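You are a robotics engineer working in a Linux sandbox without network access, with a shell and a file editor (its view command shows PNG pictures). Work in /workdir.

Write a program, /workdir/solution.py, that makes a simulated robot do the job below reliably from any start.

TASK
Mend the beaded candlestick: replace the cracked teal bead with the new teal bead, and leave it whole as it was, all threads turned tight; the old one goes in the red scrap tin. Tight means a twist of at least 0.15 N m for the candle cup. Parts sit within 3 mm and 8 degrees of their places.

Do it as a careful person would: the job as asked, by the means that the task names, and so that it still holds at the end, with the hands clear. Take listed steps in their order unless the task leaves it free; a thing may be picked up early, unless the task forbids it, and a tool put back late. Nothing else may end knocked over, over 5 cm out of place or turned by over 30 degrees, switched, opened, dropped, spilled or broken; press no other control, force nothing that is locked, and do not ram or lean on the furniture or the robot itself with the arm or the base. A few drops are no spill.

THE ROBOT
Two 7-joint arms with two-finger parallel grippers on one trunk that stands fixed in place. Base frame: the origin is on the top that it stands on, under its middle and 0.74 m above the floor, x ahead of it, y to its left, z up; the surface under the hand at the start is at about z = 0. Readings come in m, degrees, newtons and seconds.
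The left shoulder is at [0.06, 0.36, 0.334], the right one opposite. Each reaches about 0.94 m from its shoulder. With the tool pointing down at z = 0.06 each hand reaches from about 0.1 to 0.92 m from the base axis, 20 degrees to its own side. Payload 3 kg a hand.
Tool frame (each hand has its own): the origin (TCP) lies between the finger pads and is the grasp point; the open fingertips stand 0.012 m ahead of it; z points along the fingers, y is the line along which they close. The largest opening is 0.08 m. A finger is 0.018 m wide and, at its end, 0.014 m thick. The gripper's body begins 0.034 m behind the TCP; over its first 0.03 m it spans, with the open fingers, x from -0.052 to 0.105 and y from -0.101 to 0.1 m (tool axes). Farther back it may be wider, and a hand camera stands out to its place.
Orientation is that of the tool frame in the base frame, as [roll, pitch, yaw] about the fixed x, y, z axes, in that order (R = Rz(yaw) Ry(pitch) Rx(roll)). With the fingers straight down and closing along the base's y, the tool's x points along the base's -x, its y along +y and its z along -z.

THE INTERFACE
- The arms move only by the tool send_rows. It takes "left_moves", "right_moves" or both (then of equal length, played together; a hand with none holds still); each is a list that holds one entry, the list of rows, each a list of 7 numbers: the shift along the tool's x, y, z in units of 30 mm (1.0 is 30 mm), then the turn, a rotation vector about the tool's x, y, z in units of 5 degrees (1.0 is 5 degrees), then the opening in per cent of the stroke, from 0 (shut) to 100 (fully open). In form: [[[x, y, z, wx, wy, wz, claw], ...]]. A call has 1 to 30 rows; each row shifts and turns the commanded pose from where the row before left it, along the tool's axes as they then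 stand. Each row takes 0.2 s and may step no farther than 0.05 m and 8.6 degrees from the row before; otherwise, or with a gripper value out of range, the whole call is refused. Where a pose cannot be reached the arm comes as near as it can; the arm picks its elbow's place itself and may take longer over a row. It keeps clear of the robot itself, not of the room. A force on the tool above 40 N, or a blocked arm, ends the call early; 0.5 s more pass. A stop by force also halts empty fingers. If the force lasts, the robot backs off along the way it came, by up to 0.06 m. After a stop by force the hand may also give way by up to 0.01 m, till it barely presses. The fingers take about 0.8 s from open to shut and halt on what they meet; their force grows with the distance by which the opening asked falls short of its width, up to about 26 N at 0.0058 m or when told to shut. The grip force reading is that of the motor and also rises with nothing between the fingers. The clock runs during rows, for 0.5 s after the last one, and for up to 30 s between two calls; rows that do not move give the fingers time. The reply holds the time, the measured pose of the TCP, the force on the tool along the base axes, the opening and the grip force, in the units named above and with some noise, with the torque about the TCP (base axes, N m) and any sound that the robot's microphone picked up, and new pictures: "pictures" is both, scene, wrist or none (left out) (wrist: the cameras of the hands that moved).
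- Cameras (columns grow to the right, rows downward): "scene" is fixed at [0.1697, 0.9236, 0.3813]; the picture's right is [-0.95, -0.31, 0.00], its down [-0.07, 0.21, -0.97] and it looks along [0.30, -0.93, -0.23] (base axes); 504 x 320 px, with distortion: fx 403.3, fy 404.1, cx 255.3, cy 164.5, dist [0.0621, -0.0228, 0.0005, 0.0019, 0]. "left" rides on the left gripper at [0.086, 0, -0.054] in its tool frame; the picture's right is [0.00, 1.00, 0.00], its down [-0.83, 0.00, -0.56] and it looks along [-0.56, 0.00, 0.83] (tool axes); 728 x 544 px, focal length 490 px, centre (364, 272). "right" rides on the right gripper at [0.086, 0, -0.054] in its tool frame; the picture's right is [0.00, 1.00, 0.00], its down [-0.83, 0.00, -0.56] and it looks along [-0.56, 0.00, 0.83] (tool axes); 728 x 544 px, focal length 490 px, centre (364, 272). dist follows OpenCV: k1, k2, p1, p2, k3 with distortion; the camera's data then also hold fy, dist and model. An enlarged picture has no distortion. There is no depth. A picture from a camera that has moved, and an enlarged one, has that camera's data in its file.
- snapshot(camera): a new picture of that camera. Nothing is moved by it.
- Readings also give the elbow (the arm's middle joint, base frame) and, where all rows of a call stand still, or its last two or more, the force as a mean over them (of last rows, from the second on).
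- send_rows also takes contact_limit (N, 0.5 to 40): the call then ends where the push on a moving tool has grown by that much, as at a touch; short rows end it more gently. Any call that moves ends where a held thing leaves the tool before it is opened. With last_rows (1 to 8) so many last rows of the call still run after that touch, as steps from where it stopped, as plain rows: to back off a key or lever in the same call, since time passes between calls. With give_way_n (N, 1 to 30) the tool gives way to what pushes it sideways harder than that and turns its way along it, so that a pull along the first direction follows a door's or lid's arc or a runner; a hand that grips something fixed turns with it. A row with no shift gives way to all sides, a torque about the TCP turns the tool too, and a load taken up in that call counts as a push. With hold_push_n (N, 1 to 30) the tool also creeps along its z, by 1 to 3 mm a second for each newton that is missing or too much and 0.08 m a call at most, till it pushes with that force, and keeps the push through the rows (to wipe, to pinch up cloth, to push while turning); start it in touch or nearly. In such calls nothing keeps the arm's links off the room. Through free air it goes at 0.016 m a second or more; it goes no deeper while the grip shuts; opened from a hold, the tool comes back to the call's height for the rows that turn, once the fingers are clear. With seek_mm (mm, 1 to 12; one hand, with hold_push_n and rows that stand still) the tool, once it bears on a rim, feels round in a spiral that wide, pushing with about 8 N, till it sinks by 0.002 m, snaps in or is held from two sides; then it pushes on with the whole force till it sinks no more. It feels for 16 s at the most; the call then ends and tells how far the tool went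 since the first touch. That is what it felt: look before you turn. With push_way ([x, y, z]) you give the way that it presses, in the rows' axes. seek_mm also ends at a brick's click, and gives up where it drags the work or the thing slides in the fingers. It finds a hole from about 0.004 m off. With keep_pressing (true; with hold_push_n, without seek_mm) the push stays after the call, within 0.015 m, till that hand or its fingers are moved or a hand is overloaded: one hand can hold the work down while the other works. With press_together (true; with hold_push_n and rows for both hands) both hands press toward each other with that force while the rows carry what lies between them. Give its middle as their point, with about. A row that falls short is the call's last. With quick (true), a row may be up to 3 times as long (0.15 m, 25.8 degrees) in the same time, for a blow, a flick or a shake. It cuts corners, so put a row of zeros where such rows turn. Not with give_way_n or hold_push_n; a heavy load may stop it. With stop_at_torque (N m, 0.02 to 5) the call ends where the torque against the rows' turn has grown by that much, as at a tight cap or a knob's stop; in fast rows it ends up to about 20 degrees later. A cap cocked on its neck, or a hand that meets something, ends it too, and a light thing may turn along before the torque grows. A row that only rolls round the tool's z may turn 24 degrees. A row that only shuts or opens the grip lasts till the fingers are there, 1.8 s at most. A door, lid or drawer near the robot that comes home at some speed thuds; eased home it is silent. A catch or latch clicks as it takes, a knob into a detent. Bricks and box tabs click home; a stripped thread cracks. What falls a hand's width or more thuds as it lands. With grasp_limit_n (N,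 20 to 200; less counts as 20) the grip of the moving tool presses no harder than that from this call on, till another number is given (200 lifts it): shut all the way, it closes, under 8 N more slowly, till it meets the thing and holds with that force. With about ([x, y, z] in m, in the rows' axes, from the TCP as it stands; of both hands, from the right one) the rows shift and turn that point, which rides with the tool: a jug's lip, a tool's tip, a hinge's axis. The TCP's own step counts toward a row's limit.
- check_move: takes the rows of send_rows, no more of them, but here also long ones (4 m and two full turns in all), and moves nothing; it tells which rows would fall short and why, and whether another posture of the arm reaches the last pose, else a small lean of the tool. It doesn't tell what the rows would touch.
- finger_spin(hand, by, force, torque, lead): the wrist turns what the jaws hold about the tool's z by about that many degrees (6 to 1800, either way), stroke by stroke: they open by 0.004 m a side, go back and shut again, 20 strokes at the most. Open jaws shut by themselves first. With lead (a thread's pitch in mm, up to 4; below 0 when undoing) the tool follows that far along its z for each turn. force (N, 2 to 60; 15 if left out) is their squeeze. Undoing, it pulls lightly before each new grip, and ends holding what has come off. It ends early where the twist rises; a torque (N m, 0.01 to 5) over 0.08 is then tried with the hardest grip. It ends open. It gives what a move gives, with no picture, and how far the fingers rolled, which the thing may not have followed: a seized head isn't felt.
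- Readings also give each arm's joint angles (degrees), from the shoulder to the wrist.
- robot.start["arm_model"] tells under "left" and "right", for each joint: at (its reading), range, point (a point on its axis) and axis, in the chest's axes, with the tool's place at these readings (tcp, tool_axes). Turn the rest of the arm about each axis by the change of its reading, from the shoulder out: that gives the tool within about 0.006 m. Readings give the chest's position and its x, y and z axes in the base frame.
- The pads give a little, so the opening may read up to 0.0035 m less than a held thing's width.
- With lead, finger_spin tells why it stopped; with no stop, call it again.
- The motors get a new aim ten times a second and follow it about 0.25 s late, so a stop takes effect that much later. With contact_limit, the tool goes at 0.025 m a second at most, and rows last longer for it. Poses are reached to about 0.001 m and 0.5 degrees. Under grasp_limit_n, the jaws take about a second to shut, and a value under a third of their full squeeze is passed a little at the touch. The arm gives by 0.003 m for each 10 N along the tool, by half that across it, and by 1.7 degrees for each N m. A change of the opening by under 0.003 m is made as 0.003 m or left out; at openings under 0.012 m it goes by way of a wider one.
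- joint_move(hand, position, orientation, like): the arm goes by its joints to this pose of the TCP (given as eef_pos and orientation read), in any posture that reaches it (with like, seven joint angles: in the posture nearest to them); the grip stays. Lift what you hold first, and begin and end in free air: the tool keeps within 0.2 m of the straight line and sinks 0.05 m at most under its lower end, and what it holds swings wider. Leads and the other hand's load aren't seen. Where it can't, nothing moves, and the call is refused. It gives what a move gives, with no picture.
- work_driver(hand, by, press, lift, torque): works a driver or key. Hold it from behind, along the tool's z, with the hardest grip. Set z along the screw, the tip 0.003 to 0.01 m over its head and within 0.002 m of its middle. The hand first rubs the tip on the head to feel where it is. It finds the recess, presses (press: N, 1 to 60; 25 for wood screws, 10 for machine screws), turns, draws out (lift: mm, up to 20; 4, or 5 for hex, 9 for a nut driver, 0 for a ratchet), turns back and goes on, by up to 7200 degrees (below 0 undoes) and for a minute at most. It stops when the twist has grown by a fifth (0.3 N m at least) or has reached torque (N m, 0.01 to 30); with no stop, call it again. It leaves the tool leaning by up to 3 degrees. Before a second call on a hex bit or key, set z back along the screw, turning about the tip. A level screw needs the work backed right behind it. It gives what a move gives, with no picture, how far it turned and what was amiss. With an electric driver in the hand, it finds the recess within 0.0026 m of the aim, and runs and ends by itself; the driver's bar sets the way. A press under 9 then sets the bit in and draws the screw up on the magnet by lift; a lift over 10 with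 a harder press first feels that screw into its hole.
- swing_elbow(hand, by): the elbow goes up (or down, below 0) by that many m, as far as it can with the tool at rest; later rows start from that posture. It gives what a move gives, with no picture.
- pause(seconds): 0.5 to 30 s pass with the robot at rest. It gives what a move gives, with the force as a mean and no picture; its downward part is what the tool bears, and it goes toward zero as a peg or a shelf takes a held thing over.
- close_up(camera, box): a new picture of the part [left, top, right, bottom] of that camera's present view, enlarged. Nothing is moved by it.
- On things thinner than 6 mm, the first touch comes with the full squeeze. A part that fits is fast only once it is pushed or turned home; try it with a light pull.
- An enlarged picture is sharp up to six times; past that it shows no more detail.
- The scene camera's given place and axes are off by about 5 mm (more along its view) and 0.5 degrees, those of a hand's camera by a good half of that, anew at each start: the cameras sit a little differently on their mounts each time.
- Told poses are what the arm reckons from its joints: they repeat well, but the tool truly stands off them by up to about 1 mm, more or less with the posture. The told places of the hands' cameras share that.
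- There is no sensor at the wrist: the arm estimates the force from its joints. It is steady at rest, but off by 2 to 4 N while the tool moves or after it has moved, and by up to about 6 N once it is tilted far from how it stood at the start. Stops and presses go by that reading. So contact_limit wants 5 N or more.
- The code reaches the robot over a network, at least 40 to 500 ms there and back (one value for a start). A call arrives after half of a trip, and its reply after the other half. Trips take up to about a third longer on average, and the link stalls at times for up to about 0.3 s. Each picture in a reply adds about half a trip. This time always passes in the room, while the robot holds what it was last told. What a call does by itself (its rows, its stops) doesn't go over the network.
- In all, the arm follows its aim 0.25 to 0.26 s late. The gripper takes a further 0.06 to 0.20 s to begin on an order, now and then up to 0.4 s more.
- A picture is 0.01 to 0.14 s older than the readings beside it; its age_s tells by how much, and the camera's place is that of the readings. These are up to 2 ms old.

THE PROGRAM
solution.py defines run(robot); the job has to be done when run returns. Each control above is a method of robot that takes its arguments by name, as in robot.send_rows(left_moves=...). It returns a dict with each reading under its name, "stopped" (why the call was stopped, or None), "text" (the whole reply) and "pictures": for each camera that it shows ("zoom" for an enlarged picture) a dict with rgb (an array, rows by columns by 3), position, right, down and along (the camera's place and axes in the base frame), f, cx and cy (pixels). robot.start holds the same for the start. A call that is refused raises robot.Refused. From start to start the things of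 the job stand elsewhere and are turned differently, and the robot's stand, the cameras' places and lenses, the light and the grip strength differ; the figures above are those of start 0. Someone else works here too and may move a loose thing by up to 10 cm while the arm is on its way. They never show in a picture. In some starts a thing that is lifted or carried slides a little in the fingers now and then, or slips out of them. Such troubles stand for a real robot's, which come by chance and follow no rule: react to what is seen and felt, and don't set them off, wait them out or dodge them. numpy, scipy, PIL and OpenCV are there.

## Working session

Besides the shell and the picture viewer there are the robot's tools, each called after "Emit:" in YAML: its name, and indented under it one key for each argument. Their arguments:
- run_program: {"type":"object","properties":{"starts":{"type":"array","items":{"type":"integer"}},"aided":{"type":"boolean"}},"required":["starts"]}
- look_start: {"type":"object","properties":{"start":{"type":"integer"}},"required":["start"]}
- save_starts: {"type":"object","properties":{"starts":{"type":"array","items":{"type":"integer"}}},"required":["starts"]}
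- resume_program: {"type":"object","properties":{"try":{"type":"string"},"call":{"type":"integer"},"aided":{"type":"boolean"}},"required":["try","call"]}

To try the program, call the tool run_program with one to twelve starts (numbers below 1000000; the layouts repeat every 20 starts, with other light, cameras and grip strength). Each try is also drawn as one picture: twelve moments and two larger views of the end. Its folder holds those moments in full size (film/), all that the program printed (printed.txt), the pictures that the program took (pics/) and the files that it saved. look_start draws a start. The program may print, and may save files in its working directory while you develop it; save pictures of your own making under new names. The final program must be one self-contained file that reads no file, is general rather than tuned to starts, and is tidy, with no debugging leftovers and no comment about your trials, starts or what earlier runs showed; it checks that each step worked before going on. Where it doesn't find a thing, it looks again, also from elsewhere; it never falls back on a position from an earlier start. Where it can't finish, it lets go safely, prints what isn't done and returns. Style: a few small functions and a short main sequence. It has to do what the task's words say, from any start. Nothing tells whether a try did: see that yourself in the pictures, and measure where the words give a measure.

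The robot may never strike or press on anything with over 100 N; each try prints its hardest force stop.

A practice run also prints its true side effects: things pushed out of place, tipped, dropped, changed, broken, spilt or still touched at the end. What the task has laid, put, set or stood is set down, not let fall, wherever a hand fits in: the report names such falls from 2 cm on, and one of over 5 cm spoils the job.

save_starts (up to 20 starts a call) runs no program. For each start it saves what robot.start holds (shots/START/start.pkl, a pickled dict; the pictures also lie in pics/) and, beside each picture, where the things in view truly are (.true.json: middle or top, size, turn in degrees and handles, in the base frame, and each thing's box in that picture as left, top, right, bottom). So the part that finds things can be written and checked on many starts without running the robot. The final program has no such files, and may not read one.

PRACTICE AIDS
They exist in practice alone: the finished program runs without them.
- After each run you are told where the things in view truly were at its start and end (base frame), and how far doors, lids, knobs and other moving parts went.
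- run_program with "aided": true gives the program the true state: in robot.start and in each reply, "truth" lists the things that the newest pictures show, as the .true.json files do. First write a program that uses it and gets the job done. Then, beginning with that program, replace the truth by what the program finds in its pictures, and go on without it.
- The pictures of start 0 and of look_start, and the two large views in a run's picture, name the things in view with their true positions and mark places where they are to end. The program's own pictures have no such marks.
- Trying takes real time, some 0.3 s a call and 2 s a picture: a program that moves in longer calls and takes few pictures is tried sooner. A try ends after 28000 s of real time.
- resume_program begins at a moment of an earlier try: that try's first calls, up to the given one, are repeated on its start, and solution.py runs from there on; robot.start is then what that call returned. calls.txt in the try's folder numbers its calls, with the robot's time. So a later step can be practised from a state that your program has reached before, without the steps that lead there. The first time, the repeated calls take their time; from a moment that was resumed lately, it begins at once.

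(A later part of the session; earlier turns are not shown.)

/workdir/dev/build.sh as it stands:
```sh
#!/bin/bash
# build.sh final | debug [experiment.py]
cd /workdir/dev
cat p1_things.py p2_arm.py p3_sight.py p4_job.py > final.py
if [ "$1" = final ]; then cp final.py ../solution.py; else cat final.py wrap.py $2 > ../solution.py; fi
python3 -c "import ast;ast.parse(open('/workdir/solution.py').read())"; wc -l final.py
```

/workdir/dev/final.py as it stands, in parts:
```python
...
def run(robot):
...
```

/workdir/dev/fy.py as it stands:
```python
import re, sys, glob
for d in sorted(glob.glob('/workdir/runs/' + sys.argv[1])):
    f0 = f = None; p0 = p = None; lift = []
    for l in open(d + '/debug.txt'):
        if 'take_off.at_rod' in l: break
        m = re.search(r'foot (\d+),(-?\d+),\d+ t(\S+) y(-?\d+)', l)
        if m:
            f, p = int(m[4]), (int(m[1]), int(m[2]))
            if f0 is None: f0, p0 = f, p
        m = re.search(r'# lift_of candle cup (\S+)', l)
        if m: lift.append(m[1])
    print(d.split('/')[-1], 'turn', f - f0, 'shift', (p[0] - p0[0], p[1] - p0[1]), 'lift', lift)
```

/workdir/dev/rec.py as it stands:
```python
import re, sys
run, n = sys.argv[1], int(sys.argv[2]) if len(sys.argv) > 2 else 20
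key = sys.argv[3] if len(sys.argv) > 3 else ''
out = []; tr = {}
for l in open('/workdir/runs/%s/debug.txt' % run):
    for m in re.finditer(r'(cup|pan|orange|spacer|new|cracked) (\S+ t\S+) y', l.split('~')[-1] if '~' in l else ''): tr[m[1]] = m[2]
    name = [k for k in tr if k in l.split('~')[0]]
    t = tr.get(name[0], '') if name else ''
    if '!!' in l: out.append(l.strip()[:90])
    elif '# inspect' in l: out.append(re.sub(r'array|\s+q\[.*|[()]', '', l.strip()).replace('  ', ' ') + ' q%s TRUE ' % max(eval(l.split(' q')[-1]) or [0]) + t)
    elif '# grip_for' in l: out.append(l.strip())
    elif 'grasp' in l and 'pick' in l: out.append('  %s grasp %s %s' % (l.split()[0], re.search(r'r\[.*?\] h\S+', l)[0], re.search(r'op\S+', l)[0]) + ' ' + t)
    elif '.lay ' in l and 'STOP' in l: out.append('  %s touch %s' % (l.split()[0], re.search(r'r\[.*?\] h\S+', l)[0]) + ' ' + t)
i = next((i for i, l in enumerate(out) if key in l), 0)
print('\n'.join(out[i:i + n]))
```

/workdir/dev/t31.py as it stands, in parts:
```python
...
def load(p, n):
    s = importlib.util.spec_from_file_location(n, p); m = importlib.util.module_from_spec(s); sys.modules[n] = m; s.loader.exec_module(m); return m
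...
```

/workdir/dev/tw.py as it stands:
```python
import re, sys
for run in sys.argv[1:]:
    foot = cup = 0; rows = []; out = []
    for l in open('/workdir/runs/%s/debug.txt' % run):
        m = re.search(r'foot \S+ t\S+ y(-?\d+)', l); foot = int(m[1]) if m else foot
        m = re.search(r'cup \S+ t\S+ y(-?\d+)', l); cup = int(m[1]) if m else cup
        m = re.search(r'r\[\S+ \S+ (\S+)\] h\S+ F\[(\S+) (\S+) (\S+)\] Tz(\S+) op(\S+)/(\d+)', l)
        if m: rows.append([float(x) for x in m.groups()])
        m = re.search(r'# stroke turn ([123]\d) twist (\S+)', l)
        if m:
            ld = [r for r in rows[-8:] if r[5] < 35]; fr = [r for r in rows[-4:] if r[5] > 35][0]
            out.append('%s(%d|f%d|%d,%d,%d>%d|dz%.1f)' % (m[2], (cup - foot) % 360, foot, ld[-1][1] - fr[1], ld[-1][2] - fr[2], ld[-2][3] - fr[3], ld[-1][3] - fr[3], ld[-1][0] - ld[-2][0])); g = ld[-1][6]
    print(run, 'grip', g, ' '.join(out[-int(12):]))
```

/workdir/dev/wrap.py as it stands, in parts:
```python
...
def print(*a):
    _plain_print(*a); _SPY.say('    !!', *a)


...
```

Emit:
run_program:
  starts: [201,206,210,211,212,213,214,215,216,217,218,219]
  aided: true

```text
start 201: the program ran to its end; ended at 1302 s after 589 calls; force stops 0; side effects: none; picture: runs/040_start201/film.png
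truly, at the start (base frame, m): candlestick foot middle [0.323, -0.018, 0.093], turned -113.0 degrees; brass spacer middle [0.323, -0.018, 0.041], turned -113.0 degrees; large white bead middle [0.323, -0.018, 0.064], turned -113.0 degrees; new teal bead middle [0.317, 0.182, 0.03], turned -92.0 degrees; brass spacer middle [0.323, -0.018, 0.123], turned -113.0 degrees; large orange bead middle [0.323, -0.018, 0.142], turned -113.0 degrees; drip pan middle [0.323, -0.018, 0.161], turned -113.0 degrees; candle cup middle [0.323, -0.018, 0.183], turned -113.0 degrees; cracked teal bead middle [0.323, -0.018, 0.1], turned -113.0 degrees; scrap tin top [0.364, -0.2, 0.016], turned -92.0 degrees; candlestick leaflet middle [0.593, 0.015, 0.133], turned -87.0 degrees; red scrap tin middle [0.364, -0.2, 0.026], turned -92.0 degrees
truly, at the end (base frame, m): candlestick foot middle [0.327, -0.018, 0.093], turned -117.0 degrees; brass spacer middle [0.327, -0.018, 0.041], turned -117.0 degrees; large white bead middle [0.327, -0.018, 0.064], turned -117.0 degrees; new teal bead middle [0.327, -0.018, 0.1], turned 136.0 degrees; brass spacer middle [0.328, -0.018, 0.123], turned -42.0 degrees; large orange bead middle [0.327, -0.019, 0.142], turned -125.0 degrees; drip pan middle [0.328, -0.018, 0.161], turned 149.0 degrees; candle cup middle [0.327, -0.018, 0.183], turned -7.0 degrees; cracked teal bead middle [0.365, -0.198, 0.037], turned -178.0 degrees; scrap tin top [0.365, -0.199, 0.016], turned -92.0 degrees
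Looking again: the part slipped from the fingers.
Looking again: the candle cup is not where it was.
The candlestick is mended.

start 206: the program ran to its end; ended at 1038 s after 529 calls; force stops 0; side effects: none; picture: runs/040_start206/film.png
truly, at the start (base frame, m): candlestick foot middle [0.267, 0.227, 0.093], turned -108.0 degrees; brass spacer middle [0.267, 0.227, 0.041], turned -108.0 degrees; large white bead middle [0.267, 0.227, 0.064], turned -108.0 degrees; new teal bead middle [0.289, 0.352, 0.03], turned -94.0 degrees; brass spacer middle [0.267, 0.227, 0.123], turned -108.0 degrees; drip pan middle [0.267, 0.227, 0.161], turned -108.0 degrees; candle cup middle [0.267, 0.227, 0.183], turned -108.0 degrees; cracked teal bead middle [0.267, 0.227, 0.1], turned -108.0 degrees; scrap tin top [0.325, -0.031, 0.016], turned -94.0 degrees; candlestick leaflet middle [0.568, 0.18, 0.133], turned -88.0 degrees
truly, at the end (base frame, m): candlestick foot middle [0.27, 0.223, 0.093], turned -115.0 degrees; large white bead middle [0.27, 0.223, 0.064], turned -116.0 degrees; new teal bead middle [0.27, 0.223, 0.1], turned -14.0 degrees; drip pan middle [0.27, 0.223, 0.161], turned -118.0 degrees; candle cup middle [0.27, 0.223, 0.183], turned -36.0 degrees; cracked teal bead middle [0.325, -0.032, 0.037], turned -117.0 degrees; scrap tin top [0.326, -0.03, 0.016], turned -94.0 degrees
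The candlestick is mended.

start 210: the program ran to its end; ended at 1020 s after 506 calls; force stops 0; side effects: none; picture: runs/040_start210/film.png
truly, at the start (base frame, m): candlestick foot middle [0.354, 0.244, 0.093], turned -55.0 degrees; brass spacer middle [0.354, 0.244, 0.041], turned -55.0 degrees; large white bead middle [0.354, 0.244, 0.064], turned -55.0 degrees; new teal bead middle [0.274, 0.292, 0.03], turned -88.0 degrees; brass spacer middle [0.354, 0.244, 0.123], turned -55.0 degrees; large orange bead middle [0.354, 0.244, 0.142], turned -55.0 degrees; drip pan middle [0.354, 0.244, 0.161], turned -55.0 degrees; candle cup middle [0.354, 0.244, 0.183], turned -55.0 degrees; cracked teal bead middle [0.354, 0.244, 0.1], turned -55.0 degrees; candlestick leaflet middle [0.571, 0.207, 0.133], turned -92.0 degrees
truly, at the end (base frame, m): candlestick foot middle [0.36, 0.246, 0.093], turned -61.0 degrees; brass spacer middle [0.36, 0.246, 0.041], turned -62.0 degrees; large white bead middle [0.36, 0.246, 0.064], turned -62.0 degrees; new teal bead middle [0.361, 0.246, 0.1], turned 58.0 degrees; brass spacer middle [0.361, 0.246, 0.123], turned -63.0 degrees; large orange bead middle [0.361, 0.245, 0.142], turned -77.0 degrees; drip pan middle [0.361, 0.245, 0.161], turned -66.0 degrees; candle cup middle [0.36, 0.246, 0.183], turned 172.0 degrees; cracked teal bead middle [0.272, 0.066, 0.037], turned 28.0 degrees; scrap tin top [0.272, 0.065, 0.016], turned 111.0 degrees
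The candlestick is mended.

start 211: the program ran to its end; ended at 1005 s after 502 calls; force stops 0; side effects: none; picture: runs/040_start211/film.png
truly, at the start (base frame, m): candlestick foot middle [0.315, 0.112, 0.093], turned -71.0 degrees; brass spacer middle [0.315, 0.112, 0.041], turned -71.0 degrees; large white bead middle [0.315, 0.112, 0.064], turned -71.0 degrees; new teal bead middle [0.317, 0.267, 0.03], turned -89.0 degrees; brass spacer middle [0.315, 0.112, 0.123], turned -71.0 degrees; large orange bead middle [0.315, 0.112, 0.142], turned -71.0 degrees; drip pan middle [0.315, 0.112, 0.161], turned -71.0 degrees; candle cup middle [0.315, 0.112, 0.183], turned -71.0 degrees; cracked teal bead middle [0.315, 0.112, 0.1], turned -71.0 degrees; candlestick leaflet middle [0.611, 0.072, 0.133], turned -91.0 degrees; red scrap tin middle [0.386, -0.111, 0.026], turned -89.0 degrees
truly, at the end (base frame, m): candlestick foot middle [0.315, 0.111, 0.093], turned -85.0 degrees; brass spacer middle [0.315, 0.111, 0.041], turned -85.0 degrees; large white bead middle [0.315, 0.111, 0.064], turned -85.0 degrees; new teal bead middle [0.315, 0.111, 0.1], turned -6.0 degrees; brass spacer middle [0.315, 0.111, 0.123], turned -85.0 degrees; large orange bead middle [0.315, 0.111, 0.142], turned -70.0 degrees; drip pan middle [0.315, 0.111, 0.161], turned -101.0 degrees; candle cup middle [0.315, 0.111, 0.183], turned 123.0 degrees; cracked teal bead middle [0.384, -0.11, 0.037], turned -140.0 degrees; scrap tin top [0.387, -0.111, 0.016], turned -89.0 degrees
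The candlestick is mended.

start 212: the program ran to its end; ended at 947 s after 506 calls; force stops 0; side effects: none; picture: runs/040_start212/film.png
truly, at the start (base frame, m): candlestick foot middle [0.215, -0.008, 0.093], turned -93.0 degrees; large white bead middle [0.215, -0.008, 0.064], turned -93.0 degrees; new teal bead middle [0.236, 0.257, 0.03], turned -91.0 degrees; drip pan middle [0.215, -0.008, 0.161], turned -93.0 degrees; candle cup middle [0.215, -0.008, 0.183], turned -93.0 degrees; cracked teal bead middle [0.215, -0.008, 0.1], turned -93.0 degrees; scrap tin top [0.307, 0.148, 0.016], turned 91.0 degrees; candlestick leaflet middle [0.503, 0.015, 0.133], turned -90.0 degrees; red scrap tin middle [0.307, 0.148, 0.026], turned 91.0 degrees; repair board middle [0.254, 0.086, 0.012], turned -91.0 degrees
truly, at the end (base frame, m): candlestick foot middle [0.21, -0.005, 0.093], turned -96.0 degrees; large white bead middle [0.21, -0.005, 0.064], turned -97.0 degrees; new teal bead middle [0.21, -0.005, 0.1], turned -45.0 degrees; drip pan middle [0.21, -0.005, 0.161], turned -61.0 degrees; candle cup middle [0.21, -0.005, 0.183], turned 128.0 degrees; cracked teal bead middle [0.304, 0.15, 0.037], turned 44.0 degrees; scrap tin top [0.306, 0.149, 0.016], turned 91.0 degrees
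The candlestick is mended.

start 213: the program ran to its end; ended at 941 s after 497 calls; force stops 0; side effects: none; picture: runs/040_start213/film.png
truly, at the start (base frame, m): candlestick foot middle [0.362, 0.13, 0.093], turned -123.0 degrees; brass spacer middle [0.362, 0.13, 0.041], turned -123.0 degrees; large white bead middle [0.362, 0.13, 0.064], turned -123.0 degrees; new teal bead middle [0.316, 0.22, 0.03], turned -91.0 degrees; brass spacer middle [0.362, 0.13, 0.123], turned -123.0 degrees; large orange bead middle [0.362, 0.13, 0.142], turned -123.0 degrees; drip pan middle [0.362, 0.13, 0.161], turned -123.0 degrees; candle cup middle [0.362, 0.13, 0.183], turned -123.0 degrees; cracked teal bead middle [0.362, 0.13, 0.1], turned -123.0 degrees; scrap tin top [0.369, -0.161, 0.016], turned -91.0 degrees; candlestick leaflet middle [0.607, 0.081, 0.133], turned -86.0 degrees; red scrap tin middle [0.369, -0.161, 0.026], turned -91.0 degrees; repair board middle [0.333, 0.05, 0.012], turned -91.0 degrees
truly, at the end (base frame, m): candlestick foot middle [0.362, 0.133, 0.093], turned -128.0 degrees; brass spacer middle [0.362, 0.133, 0.041], turned -129.0 degrees; large white bead middle [0.362, 0.133, 0.064], turned -129.0 degrees; new teal bead middle [0.362, 0.133, 0.1], turned 147.0 degrees; brass spacer middle [0.361, 0.133, 0.123], turned -129.0 degrees; large orange bead middle [0.361, 0.133, 0.142], turned -128.0 degrees; drip pan middle [0.362, 0.134, 0.161], turned -131.0 degrees; candle cup middle [0.362, 0.133, 0.183], turned 91.0 degrees; cracked teal bead middle [0.367, -0.161, 0.037], turned 144.0 degrees; scrap tin top [0.368, -0.16, 0.016], turned -91.0 degrees
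The candlestick is mended.

start 214: the program ran to its end; ended at 895 s after 477 calls; force stops 0; side effects: none; picture: runs/040_start214/film.png
truly, at the start (base frame, m): candlestick foot middle [0.156, 0.1, 0.093], turned -119.0 degrees; brass spacer middle [0.156, 0.1, 0.041], turned -119.0 degrees; large white bead middle [0.156, 0.1, 0.064], turned -119.0 degrees; new teal bead middle [0.188, 0.174, 0.03], turned -91.0 degrees; brass spacer middle [0.156, 0.1, 0.123], turned -119.0 degrees; large orange bead middle [0.156, 0.1, 0.142], turned -119.0 degrees; drip pan middle [0.156, 0.1, 0.161], turned -119.0 degrees; candle cup middle [0.156, 0.1, 0.183], turned -119.0 degrees; cracked teal bead middle [0.156, 0.1, 0.1], turned -119.0 degrees; scrap tin top [0.271, -0.072, 0.016], turned 13.0 degrees; candlestick leaflet middle [0.477, 0.061, 0.133], turned -89.0 degrees; red scrap tin middle [0.271, -0.072, 0.026], turned 13.0 degrees
truly, at the end (base frame, m): candlestick foot middle [0.156, 0.1, 0.093], turned -122.0 degrees; brass spacer middle [0.156, 0.1, 0.041], turned -122.0 degrees; large white bead middle [0.156, 0.1, 0.064], turned -122.0 degrees; new teal bead middle [0.156, 0.1, 0.1], turned -110.0 degrees; brass spacer middle [0.156, 0.1, 0.123], turned -138.0 degrees; large orange bead middle [0.156, 0.1, 0.142], turned -123.0 degrees; drip pan middle [0.156, 0.1, 0.161], turned -124.0 degrees; candle cup middle [0.156, 0.1, 0.183], turned 136.0 degrees; cracked teal bead middle [0.271, -0.071, 0.037], turned -14.0 degrees; scrap tin top [0.271, -0.071, 0.016], turned 13.0 degrees
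The candlestick is mended.

start 215: the program ran to its end; ended at 1027 s after 528 calls; force stops 0; side effects: none; picture: runs/040_start215/film.png
truly, at the start (base frame, m): candlestick foot middle [0.333, 0.135, 0.093], turned -120.0 degrees; large white bead middle [0.333, 0.135, 0.064], turned -120.0 degrees; new teal bead middle [0.32, 0.262, 0.03], turned -92.0 degrees; drip pan middle [0.333, 0.135, 0.161], turned -120.0 degrees; candle cup middle [0.333, 0.135, 0.183], turned -120.0 degrees; cracked teal bead middle [0.333, 0.135, 0.1], turned -120.0 degrees; scrap tin top [0.368, -0.12, 0.016], turned -92.0 degrees; candlestick leaflet middle [0.598, -0.066, 0.133], turned -89.0 degrees; red scrap tin middle [0.368, -0.12, 0.026], turned -92.0 degrees; repair board middle [0.334, 0.091, 0.012], turned -92.0 degrees
truly, at the end (base frame, m): candlestick foot middle [0.334, 0.133, 0.093], turned -124.0 degrees; large white bead middle [0.334, 0.133, 0.064], turned -125.0 degrees; new teal bead middle [0.334, 0.133, 0.1], turned -17.0 degrees; drip pan middle [0.334, 0.133, 0.161], turned -143.0 degrees; candle cup middle [0.334, 0.133, 0.183], turned 112.0 degrees; cracked teal bead middle [0.367, -0.12, 0.037], turned 162.0 degrees; scrap tin top [0.367, -0.12, 0.016], turned -92.0 degrees
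Looking again: the part slipped from the fingers.
The candlestick is mended.

start 216: the program ran to its end; ended at 1101 s after 548 calls; force stops 0; side effects: none; picture: runs/040_start216/film.png
truly, at the start (base frame, m): candlestick foot middle [0.285, 0.174, 0.093], turned -105.0 degrees; brass spacer middle [0.285, 0.174, 0.041], turned -105.0 degrees; large white bead middle [0.285, 0.174, 0.064], turned -105.0 degrees; new teal bead middle [0.33, 0.262, 0.03], turned -98.0 degrees; brass spacer middle [0.285, 0.174, 0.123], turned -105.0 degrees; large orange bead middle [0.285, 0.174, 0.142], turned -105.0 degrees; drip pan middle [0.285, 0.174, 0.161], turned -105.0 degrees; candle cup middle [0.285, 0.174, 0.183], turned -105.0 degrees; cracked teal bead middle [0.285, 0.174, 0.1], turned -105.0 degrees; scrap tin top [0.334, -0.123, 0.016], turned -98.0 degrees; candlestick leaflet middle [0.626, 0.024, 0.133], turned -90.0 degrees; red scrap tin middle [0.334, -0.123, 0.026], turned -98.0 degrees
truly, at the end (base frame, m): candlestick foot middle [0.289, 0.172, 0.093], turned -107.0 degrees; brass spacer middle [0.289, 0.172, 0.041], turned -107.0 degrees; large white bead middle [0.289, 0.172, 0.064], turned -107.0 degrees; new teal bead middle [0.29, 0.173, 0.1], turned 48.0 degrees; brass spacer middle [0.29, 0.172, 0.123], turned 154.0 degrees; large orange bead middle [0.29, 0.172, 0.142], turned -91.0 degrees; drip pan middle [0.29, 0.172, 0.161], turned -108.0 degrees; candle cup middle [0.289, 0.172, 0.183], turned 129.0 degrees; cracked teal bead middle [0.336, -0.124, 0.037], turned -148.0 degrees; scrap tin top [0.335, -0.123, 0.016], turned -98.0 degrees
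Looking again: the part slipped from the fingers.
The candlestick is mended.

start 217: the program ran to its end; ended at 1352 s after 658 calls; force stops 0; side effects: none; picture: runs/040_start217/film.png
truly, at the start (base frame, m): candlestick foot middle [0.323, 0.128, 0.093], turned -100.0 degrees; brass spacer middle [0.323, 0.128, 0.041], turned -100.0 degrees; large white bead middle [0.323, 0.128, 0.064], turned -100.0 degrees; new teal bead middle [0.231, 0.221, 0.03], turned -88.0 degrees; brass spacer middle [0.323, 0.128, 0.123], turned -100.0 degrees; large orange bead middle [0.323, 0.128, 0.142], turned -100.0 degrees; drip pan middle [0.323, 0.128, 0.161], turned -100.0 degrees; candle cup middle [0.323, 0.128, 0.183], turned -100.0 degrees; cracked teal bead middle [0.323, 0.128, 0.1], turned -100.0 degrees; scrap tin top [0.281, -0.031, 0.016], turned 145.0 degrees; candlestick leaflet middle [0.526, 0.074, 0.133], turned -88.0 degrees; red scrap tin middle [0.281, -0.031, 0.026], turned 145.0 degrees
truly, at the end (base frame, m): candlestick foot middle [0.324, 0.129, 0.093], turned -100.0 degrees; brass spacer middle [0.324, 0.129, 0.041], turned -101.0 degrees; large white bead middle [0.324, 0.129, 0.064], turned -101.0 degrees; new teal bead middle [0.324, 0.128, 0.1], turned -38.0 degrees; brass spacer middle [0.323, 0.129, 0.123], turned -103.0 degrees; large orange bead middle [0.323, 0.129, 0.142], turned -102.0 degrees; drip pan middle [0.324, 0.128, 0.161], turned -47.0 degrees; candle cup middle [0.324, 0.129, 0.183], turned 122.0 degrees; cracked teal bead middle [0.281, -0.031, 0.037], turned -137.0 degrees; scrap tin top [0.281, -0.031, 0.016], turned 145.0 degrees
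Looking again: the part slipped from the fingers.
Looking again: the candle cup is no longer in the fingers.
Looking again: the part slipped from the fingers.
Looking again: the part slipped from the fingers.
Looking again: the candle cup is not where it was.
The candlestick is mended.

start 218: the program ran to its end; ended at 1027 s after 504 calls; force stops 0; side effects: none; picture: runs/040_start218/film.png
truly, at the start (base frame, m): candlestick foot middle [0.286, 0.08, 0.093], turned -78.0 degrees; brass spacer middle [0.286, 0.08, 0.041], turned -78.0 degrees; large white bead middle [0.286, 0.08, 0.064], turned -78.0 degrees; new teal bead middle [0.284, 0.319, 0.03], turned -95.0 degrees; brass spacer middle [0.286, 0.08, 0.123], turned -78.0 degrees; large orange bead middle [0.286, 0.08, 0.142], turned -78.0 degrees; drip pan middle [0.286, 0.08, 0.161], turned -78.0 degrees; candle cup middle [0.286, 0.08, 0.183], turned -78.0 degrees; cracked teal bead middle [0.286, 0.08, 0.1], turned -78.0 degrees; scrap tin top [0.314, -0.065, 0.016], turned -95.0 degrees; candlestick leaflet middle [0.564, 0.125, 0.133], turned -89.0 degrees; red scrap tin middle [0.314, -0.065, 0.026], turned -95.0 degrees
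truly, at the end (base frame, m): candlestick foot middle [0.284, 0.079, 0.093], turned -88.0 degrees; brass spacer middle [0.284, 0.079, 0.041], turned -89.0 degrees; large white bead middle [0.284, 0.079, 0.064], turned -89.0 degrees; new teal bead middle [0.284, 0.079, 0.1], turned 3.0 degrees; brass spacer middle [0.284, 0.079, 0.123], turned -82.0 degrees; large orange bead middle [0.284, 0.079, 0.142], turned -88.0 degrees; drip pan middle [0.284, 0.079, 0.161], turned -89.0 degrees; candle cup middle [0.284, 0.079, 0.183], turned 172.0 degrees; cracked teal bead middle [0.312, -0.063, 0.037], turned -151.0 degrees; scrap tin top [0.313, -0.065, 0.016], turned -95.0 degrees
The candlestick is mended.

start 219: the program ran to its end; ended at 1168 s after 506 calls; force stops 0; side effects: none; picture: runs/040_start219/film.png
truly, at the start (base frame, m): candlestick foot middle [0.278, 0.194, 0.093], turned -124.0 degrees; brass spacer middle [0.278, 0.194, 0.041], turned -124.0 degrees; large white bead middle [0.278, 0.194, 0.064], turned -124.0 degrees; new teal bead middle [0.271, 0.304, 0.03], turned -93.0 degrees; brass spacer middle [0.278, 0.194, 0.123], turned -124.0 degrees; large orange bead middle [0.278, 0.194, 0.142], turned -124.0 degrees; drip pan middle [0.278, 0.194, 0.161], turned -124.0 degrees; candle cup middle [0.278, 0.194, 0.183], turned -124.0 degrees; cracked teal bead middle [0.278, 0.194, 0.1], turned -124.0 degrees; candlestick leaflet middle [0.565, 0.119, 0.133], turned -92.0 degrees
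truly, at the end (base frame, m): candlestick foot middle [0.281, 0.194, 0.093], turned -131.0 degrees; brass spacer middle [0.281, 0.194, 0.041], turned -132.0 degrees; large white bead middle [0.281, 0.194, 0.064], turned -132.0 degrees; new teal bead middle [0.281, 0.193, 0.1], turned -180.0 degrees; brass spacer middle [0.281, 0.193, 0.123], turned -133.0 degrees; large orange bead middle [0.281, 0.193, 0.142], turned -132.0 degrees; drip pan middle [0.281, 0.193, 0.161], turned -133.0 degrees; candle cup middle [0.281, 0.194, 0.183], turned 160.0 degrees; cracked teal bead middle [0.311, -0.08, 0.037], turned -144.0 degrees; scrap tin top [0.312, -0.079, 0.016], turned -93.0 degrees
The candlestick is mended.
```

```bash
cd /workdir/runs/038_start207; python3 - <<'EOF'
import json, glob, cv2, numpy as np
F = sorted(glob.glob('pics/*_right.json')); z = [json.load(open(f))['position'][2] for f in F]
k = [i for i in range(8, len(F)) if z[i] > 0.5][0]
ims = [cv2.resize(cv2.imread(F[i][:-4] + 'png'), None, fx=0.55, fy=0.55) for i in (k - 2, k - 1, k)]
print([F[i] for i in (k - 2, k - 1, k)], [np.round(json.load(open(F[i]))['position'], 3) for i in (k - 2, k - 1, k)])
cv2.imwrite('/tmp/o.png', np.hstack(ims))
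EOF
```

```text
['pics/355_right.json', 'pics/360_right.json', 'pics/370_right.json'] [array([ 0.455, -0.019,  0.299]), array([ 0.454, -0.02 ,  0.141]), array([0.287, 0.09 , 0.617])]
```

View /tmp/o.png

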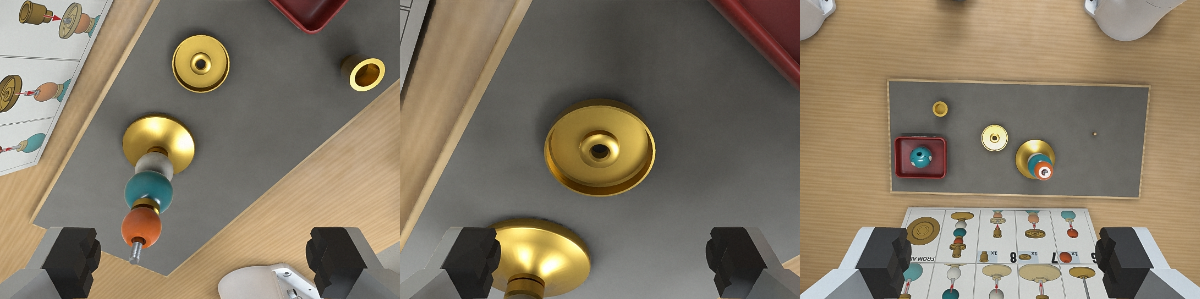

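```bash
cd /workdir/dev; for r in 040_start201 040_start217; do echo == $r; grep -B4 'cup is not where\|no longer in' ../runs/$r/debug.txt | sed -e 's/q\[[-0-9 ]*\]//' | cut -c1-220; done; python3 rec.py 040_start217 22 slipped | cut -c1-150; python3 fy.py '040_*' | cut -c1-50 | tr '\n' ';'
```

```text
== 040_start201
344 t=780 screw.thread.take.pick.descend.reach candle cup r[432.5 139.8 100.9] h188/0 F[-1 2 -1] Tz0.08 op51.5/0   ~ 
345 t=782 screw.thread.take.pick.descend.reach candle cup r[432.6 138.2 99.5] h188/0 F[-2 2 -1] Tz0.03 op51.5/0   ~ 
346 SHOT 49 screw.thread.take.pick candle cup ~ 
    # find candle cup False [432.9 139.1  12. ] q[0.0, 0.18, 0.05]
    !! Looking again: the candle cup is not where it was.
== 040_start217
    # find new bead True [232.8 220.5  12. ] q[1.0]
    # grip_for new bead lean [0. 0.]: [283.   0.   0.   0.]
116 t=216 park.set_down.come_over.hover candle cup r[295.1 293.9 244.4] h295/-0 F[-1 -0 -0] Tz-0.10 op19.2/0   ~ 
117 SHOT 10 park.set_down.come_over.hover candle cup ~ 
    !! Looking again: the candle cup is no longer in the fingers.
--
406 t=872 screw.thread.take.pick.descend.reach candle cup r[313.9 -134.3 101.8] h282/0 F[-2 2 1] Tz-0.14 op51.4/0   ~ cup 299,-130,32 t7 y123
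407 t=873 screw.thread.take.pick.descend.reach candle cup r[314.4 -135.2 100.7] h282/0 F[-2 1 1] Tz-0.04 op51.4/0   ~ cup 221,-106,27 t90 y74
408 SHOT 64 screw.thread.take.pick candle cup ~ 
    # find candle cup True [ 230.7 -110.6   12. ] q[0.0, 0.12, 0.54, 0.0, 0.2]
    !! Looking again: the candle cup is not where it was.
!! Looking again: the part slipped from the fingers.
# grip_for new bead lean [0. 0.]: [283.   0.   0.   0.]
!! Looking again: the candle cup is no longer in the fingers.
# inspect candle cup True [215.6, 164.3, 25.8], [90., -4.] q0.73 TRUE 214,165,27 t90
# grip_for candle cup lean [90. -4.]: [401.  25.   0.  25. -45. -25.]
  142 grasp r[219.1 161.9 29.7] h41/25 op27.8/21 220,163,26 t90
!! Looking again: the part slipped from the fingers.
# grip_for new bead lean [0. 0.]: [358.   0.   0.   0.]
  153 touch r[341.0 265.5 29.7] h201/25 339,265,26 t90
# inspect candle cup True [339.5, 264.2, 26.1], [ 90., -160.] q0.75 TRUE 339,265,26 t90
# grip_for candle cup lean [  90. -160.]: [200.  25.   0.  25.   0. -25.]
  174 grasp r[337.4 263.0 29.6] h199/25 op27.8/21 340,264,26 t90
!! Looking again: the part slipped from the fingers.
# inspect candle cup True [342.4, 261.6, 25. ], [ 74., -158.] q0.81 TRUE 342,262,27 t73
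# grip_for candle cup lean [  74. -158.]: [202.   0.   0.  60.]
  201 grasp r[337.8 259.3 30.7] h202/0 op28.4/21 342,262,26 t73
# grip_for new bead lean [0. 0.]: [358.   0.   0.   0.]
  210 touch r[312.6 -130.4 38.7] h118/60 312,-129,32 t14
# inspect candle cup True [ 313.9, -134.6,  32.6], [0., 0.] q0.92 TRUE 313,-134,31 t0
# grip_for new bead lean [0. 0.]: [223.  53.   0.  53.]
  237 touch r[221.5 126.0 26.5] h222/0 222,126,18 t0
# grip_for new bead lean [0. 0.]: [223.  53.   0.  53.]
040_start201 turn 0 shift (1, 0) lift ['-0.39', '-;040_start206 turn 1 shift (1, 0) lift ['0.03', '-0;040_start210 turn 3 shift (2, -1) lift ['0.02', '-;040_start211 turn 1 shift (1, 0) lift ['-0.28', '-;040_start212 turn 4 shift (-3, 2) lift ['-0.31', ';040_start213 turn 3 shift (-2, 1) lift ['-0.2', '-;040_start214 turn 3 shift (-1, 2) lift ['-0.64', ';040_start215 turn 3 shift (-1, 2) lift ['-0.25', ';040_start216 turn 2 shift (2, -1) lift ['-0.19', ';040_start217 turn 1 shift (-1, 0) lift ['-0.2', '-;040_start218 turn 3 shift (-1, 2) lift ['-0.11', ';040_start219 turn 0 shift (0, 0) lift ['-0.2', '-0;
```

```bash
cd /workdir/dev; for d in ../runs/040_*; do r=$(basename $d); python3 - <<EOF
import re,subprocess
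o=subprocess.run(['python3','tw.py','$r'],capture_output=True,text=True).stdout.split()
s=[re.sub(r'\|-?\d+,-?\d+,-?\d+>-?\d+','',x) for x in o[3:]]
print(o[0],o[2],' '.join(s[-5:]))
EOF
done
```

```text
040_start201 22.0 0.09(177|f-115|dz-0.2) 0.10(154|f-116|dz-0.5) 0.12(139|f-116|dz-2.4) 0.21(118|f-116|dz-1.2) 0.13(109|f-116|dz-2.6)
040_start206 26.0 0.04(131|f-108|dz-0.2) -0.01(119|f-110|dz-2.1) 0.16(95|f-110|dz-0.2) 0.20(93|f-112|dz-3.3) 0.19(79|f-115|dz-1.7)
040_start210 25.0 0.04(283|f-54|dz-0.3) 0.05(268|f-54|dz-1.7) 0.18(244|f-54|dz-0.4) 0.14(238|f-54|dz-2.9) 0.10(233|f-61|dz-2.2)
040_start211 27.0 0.01(259|f-70|dz-0.4) 0.09(236|f-70|dz-0.7) 0.15(226|f-74|dz-2.5) 0.07(213|f-76|dz-2.4) 0.16(208|f-85|dz-2.9)
040_start212 22.0 0.08(279|f-91|dz-0.3) 0.07(254|f-91|dz-0.2) -0.02(248|f-93|dz-3.7) 0.22(226|f-95|dz-0.5) 0.11(224|f-96|dz-3.7)
040_start213 22.0 -0.02(280|f-120|dz-0.2) 0.13(257|f-120|dz-0.2) 0.09(243|f-124|dz-1.7) 0.09(232|f-124|dz-3.1) 0.20(219|f-128|dz-1.3)
040_start214 23.0 0.08(320|f-117|dz-0.3) 0.02(296|f-117|dz-0.5) -0.04(283|f-118|dz-2.6) 0.21(260|f-120|dz-0.5) -0.03(258|f-122|dz-3.3)
040_start215 24.0 0.06(306|f-122|dz-0.4) 0.08(282|f-122|dz-0.3) 0.12(264|f-122|dz-2.0) 0.15(244|f-122|dz-1.3) 0.10(235|f-123|dz-3.2)
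040_start216 22.0 0.03(305|f-106|dz-0.3) 0.17(282|f-106|dz-0.3) 0.15(263|f-106|dz-1.9) 0.21(242|f-106|dz-0.9) 0.24(236|f-107|dz-3.4)
040_start217 18.0 0.12(257|f-98|dz-0.5) 0.07(250|f-98|dz-2.8) 0.13(227|f-99|dz-0.4) 0.16(223|f-99|dz-4.5) 0.16(222|f-100|dz-4.3)
040_start218 26.0 0.03(310|f-78|dz-0.8) 0.16(292|f-79|dz-1.1) 0.05(270|f-79|dz-0.6) 0.17(269|f-85|dz-3.3) 0.14(261|f-88|dz-2.4)
040_start219 22.0 0.02(350|f-126|dz-0.2) 0.12(325|f-126|dz-0.2) 0.14(315|f-126|dz-3.0) 0.17(294|f-126|dz-1.1) 0.21(291|f-131|dz-3.6)
```

```bash
cd /workdir/dev; ./build.sh final; wc -l ../solution.py; ls /workdir; python3 -m py_compile ../solution.py && echo ok
```

```text
1115 final.py
1115 ../solution.py
dev
pics
runs
shots
solution.py
start0
ok
```

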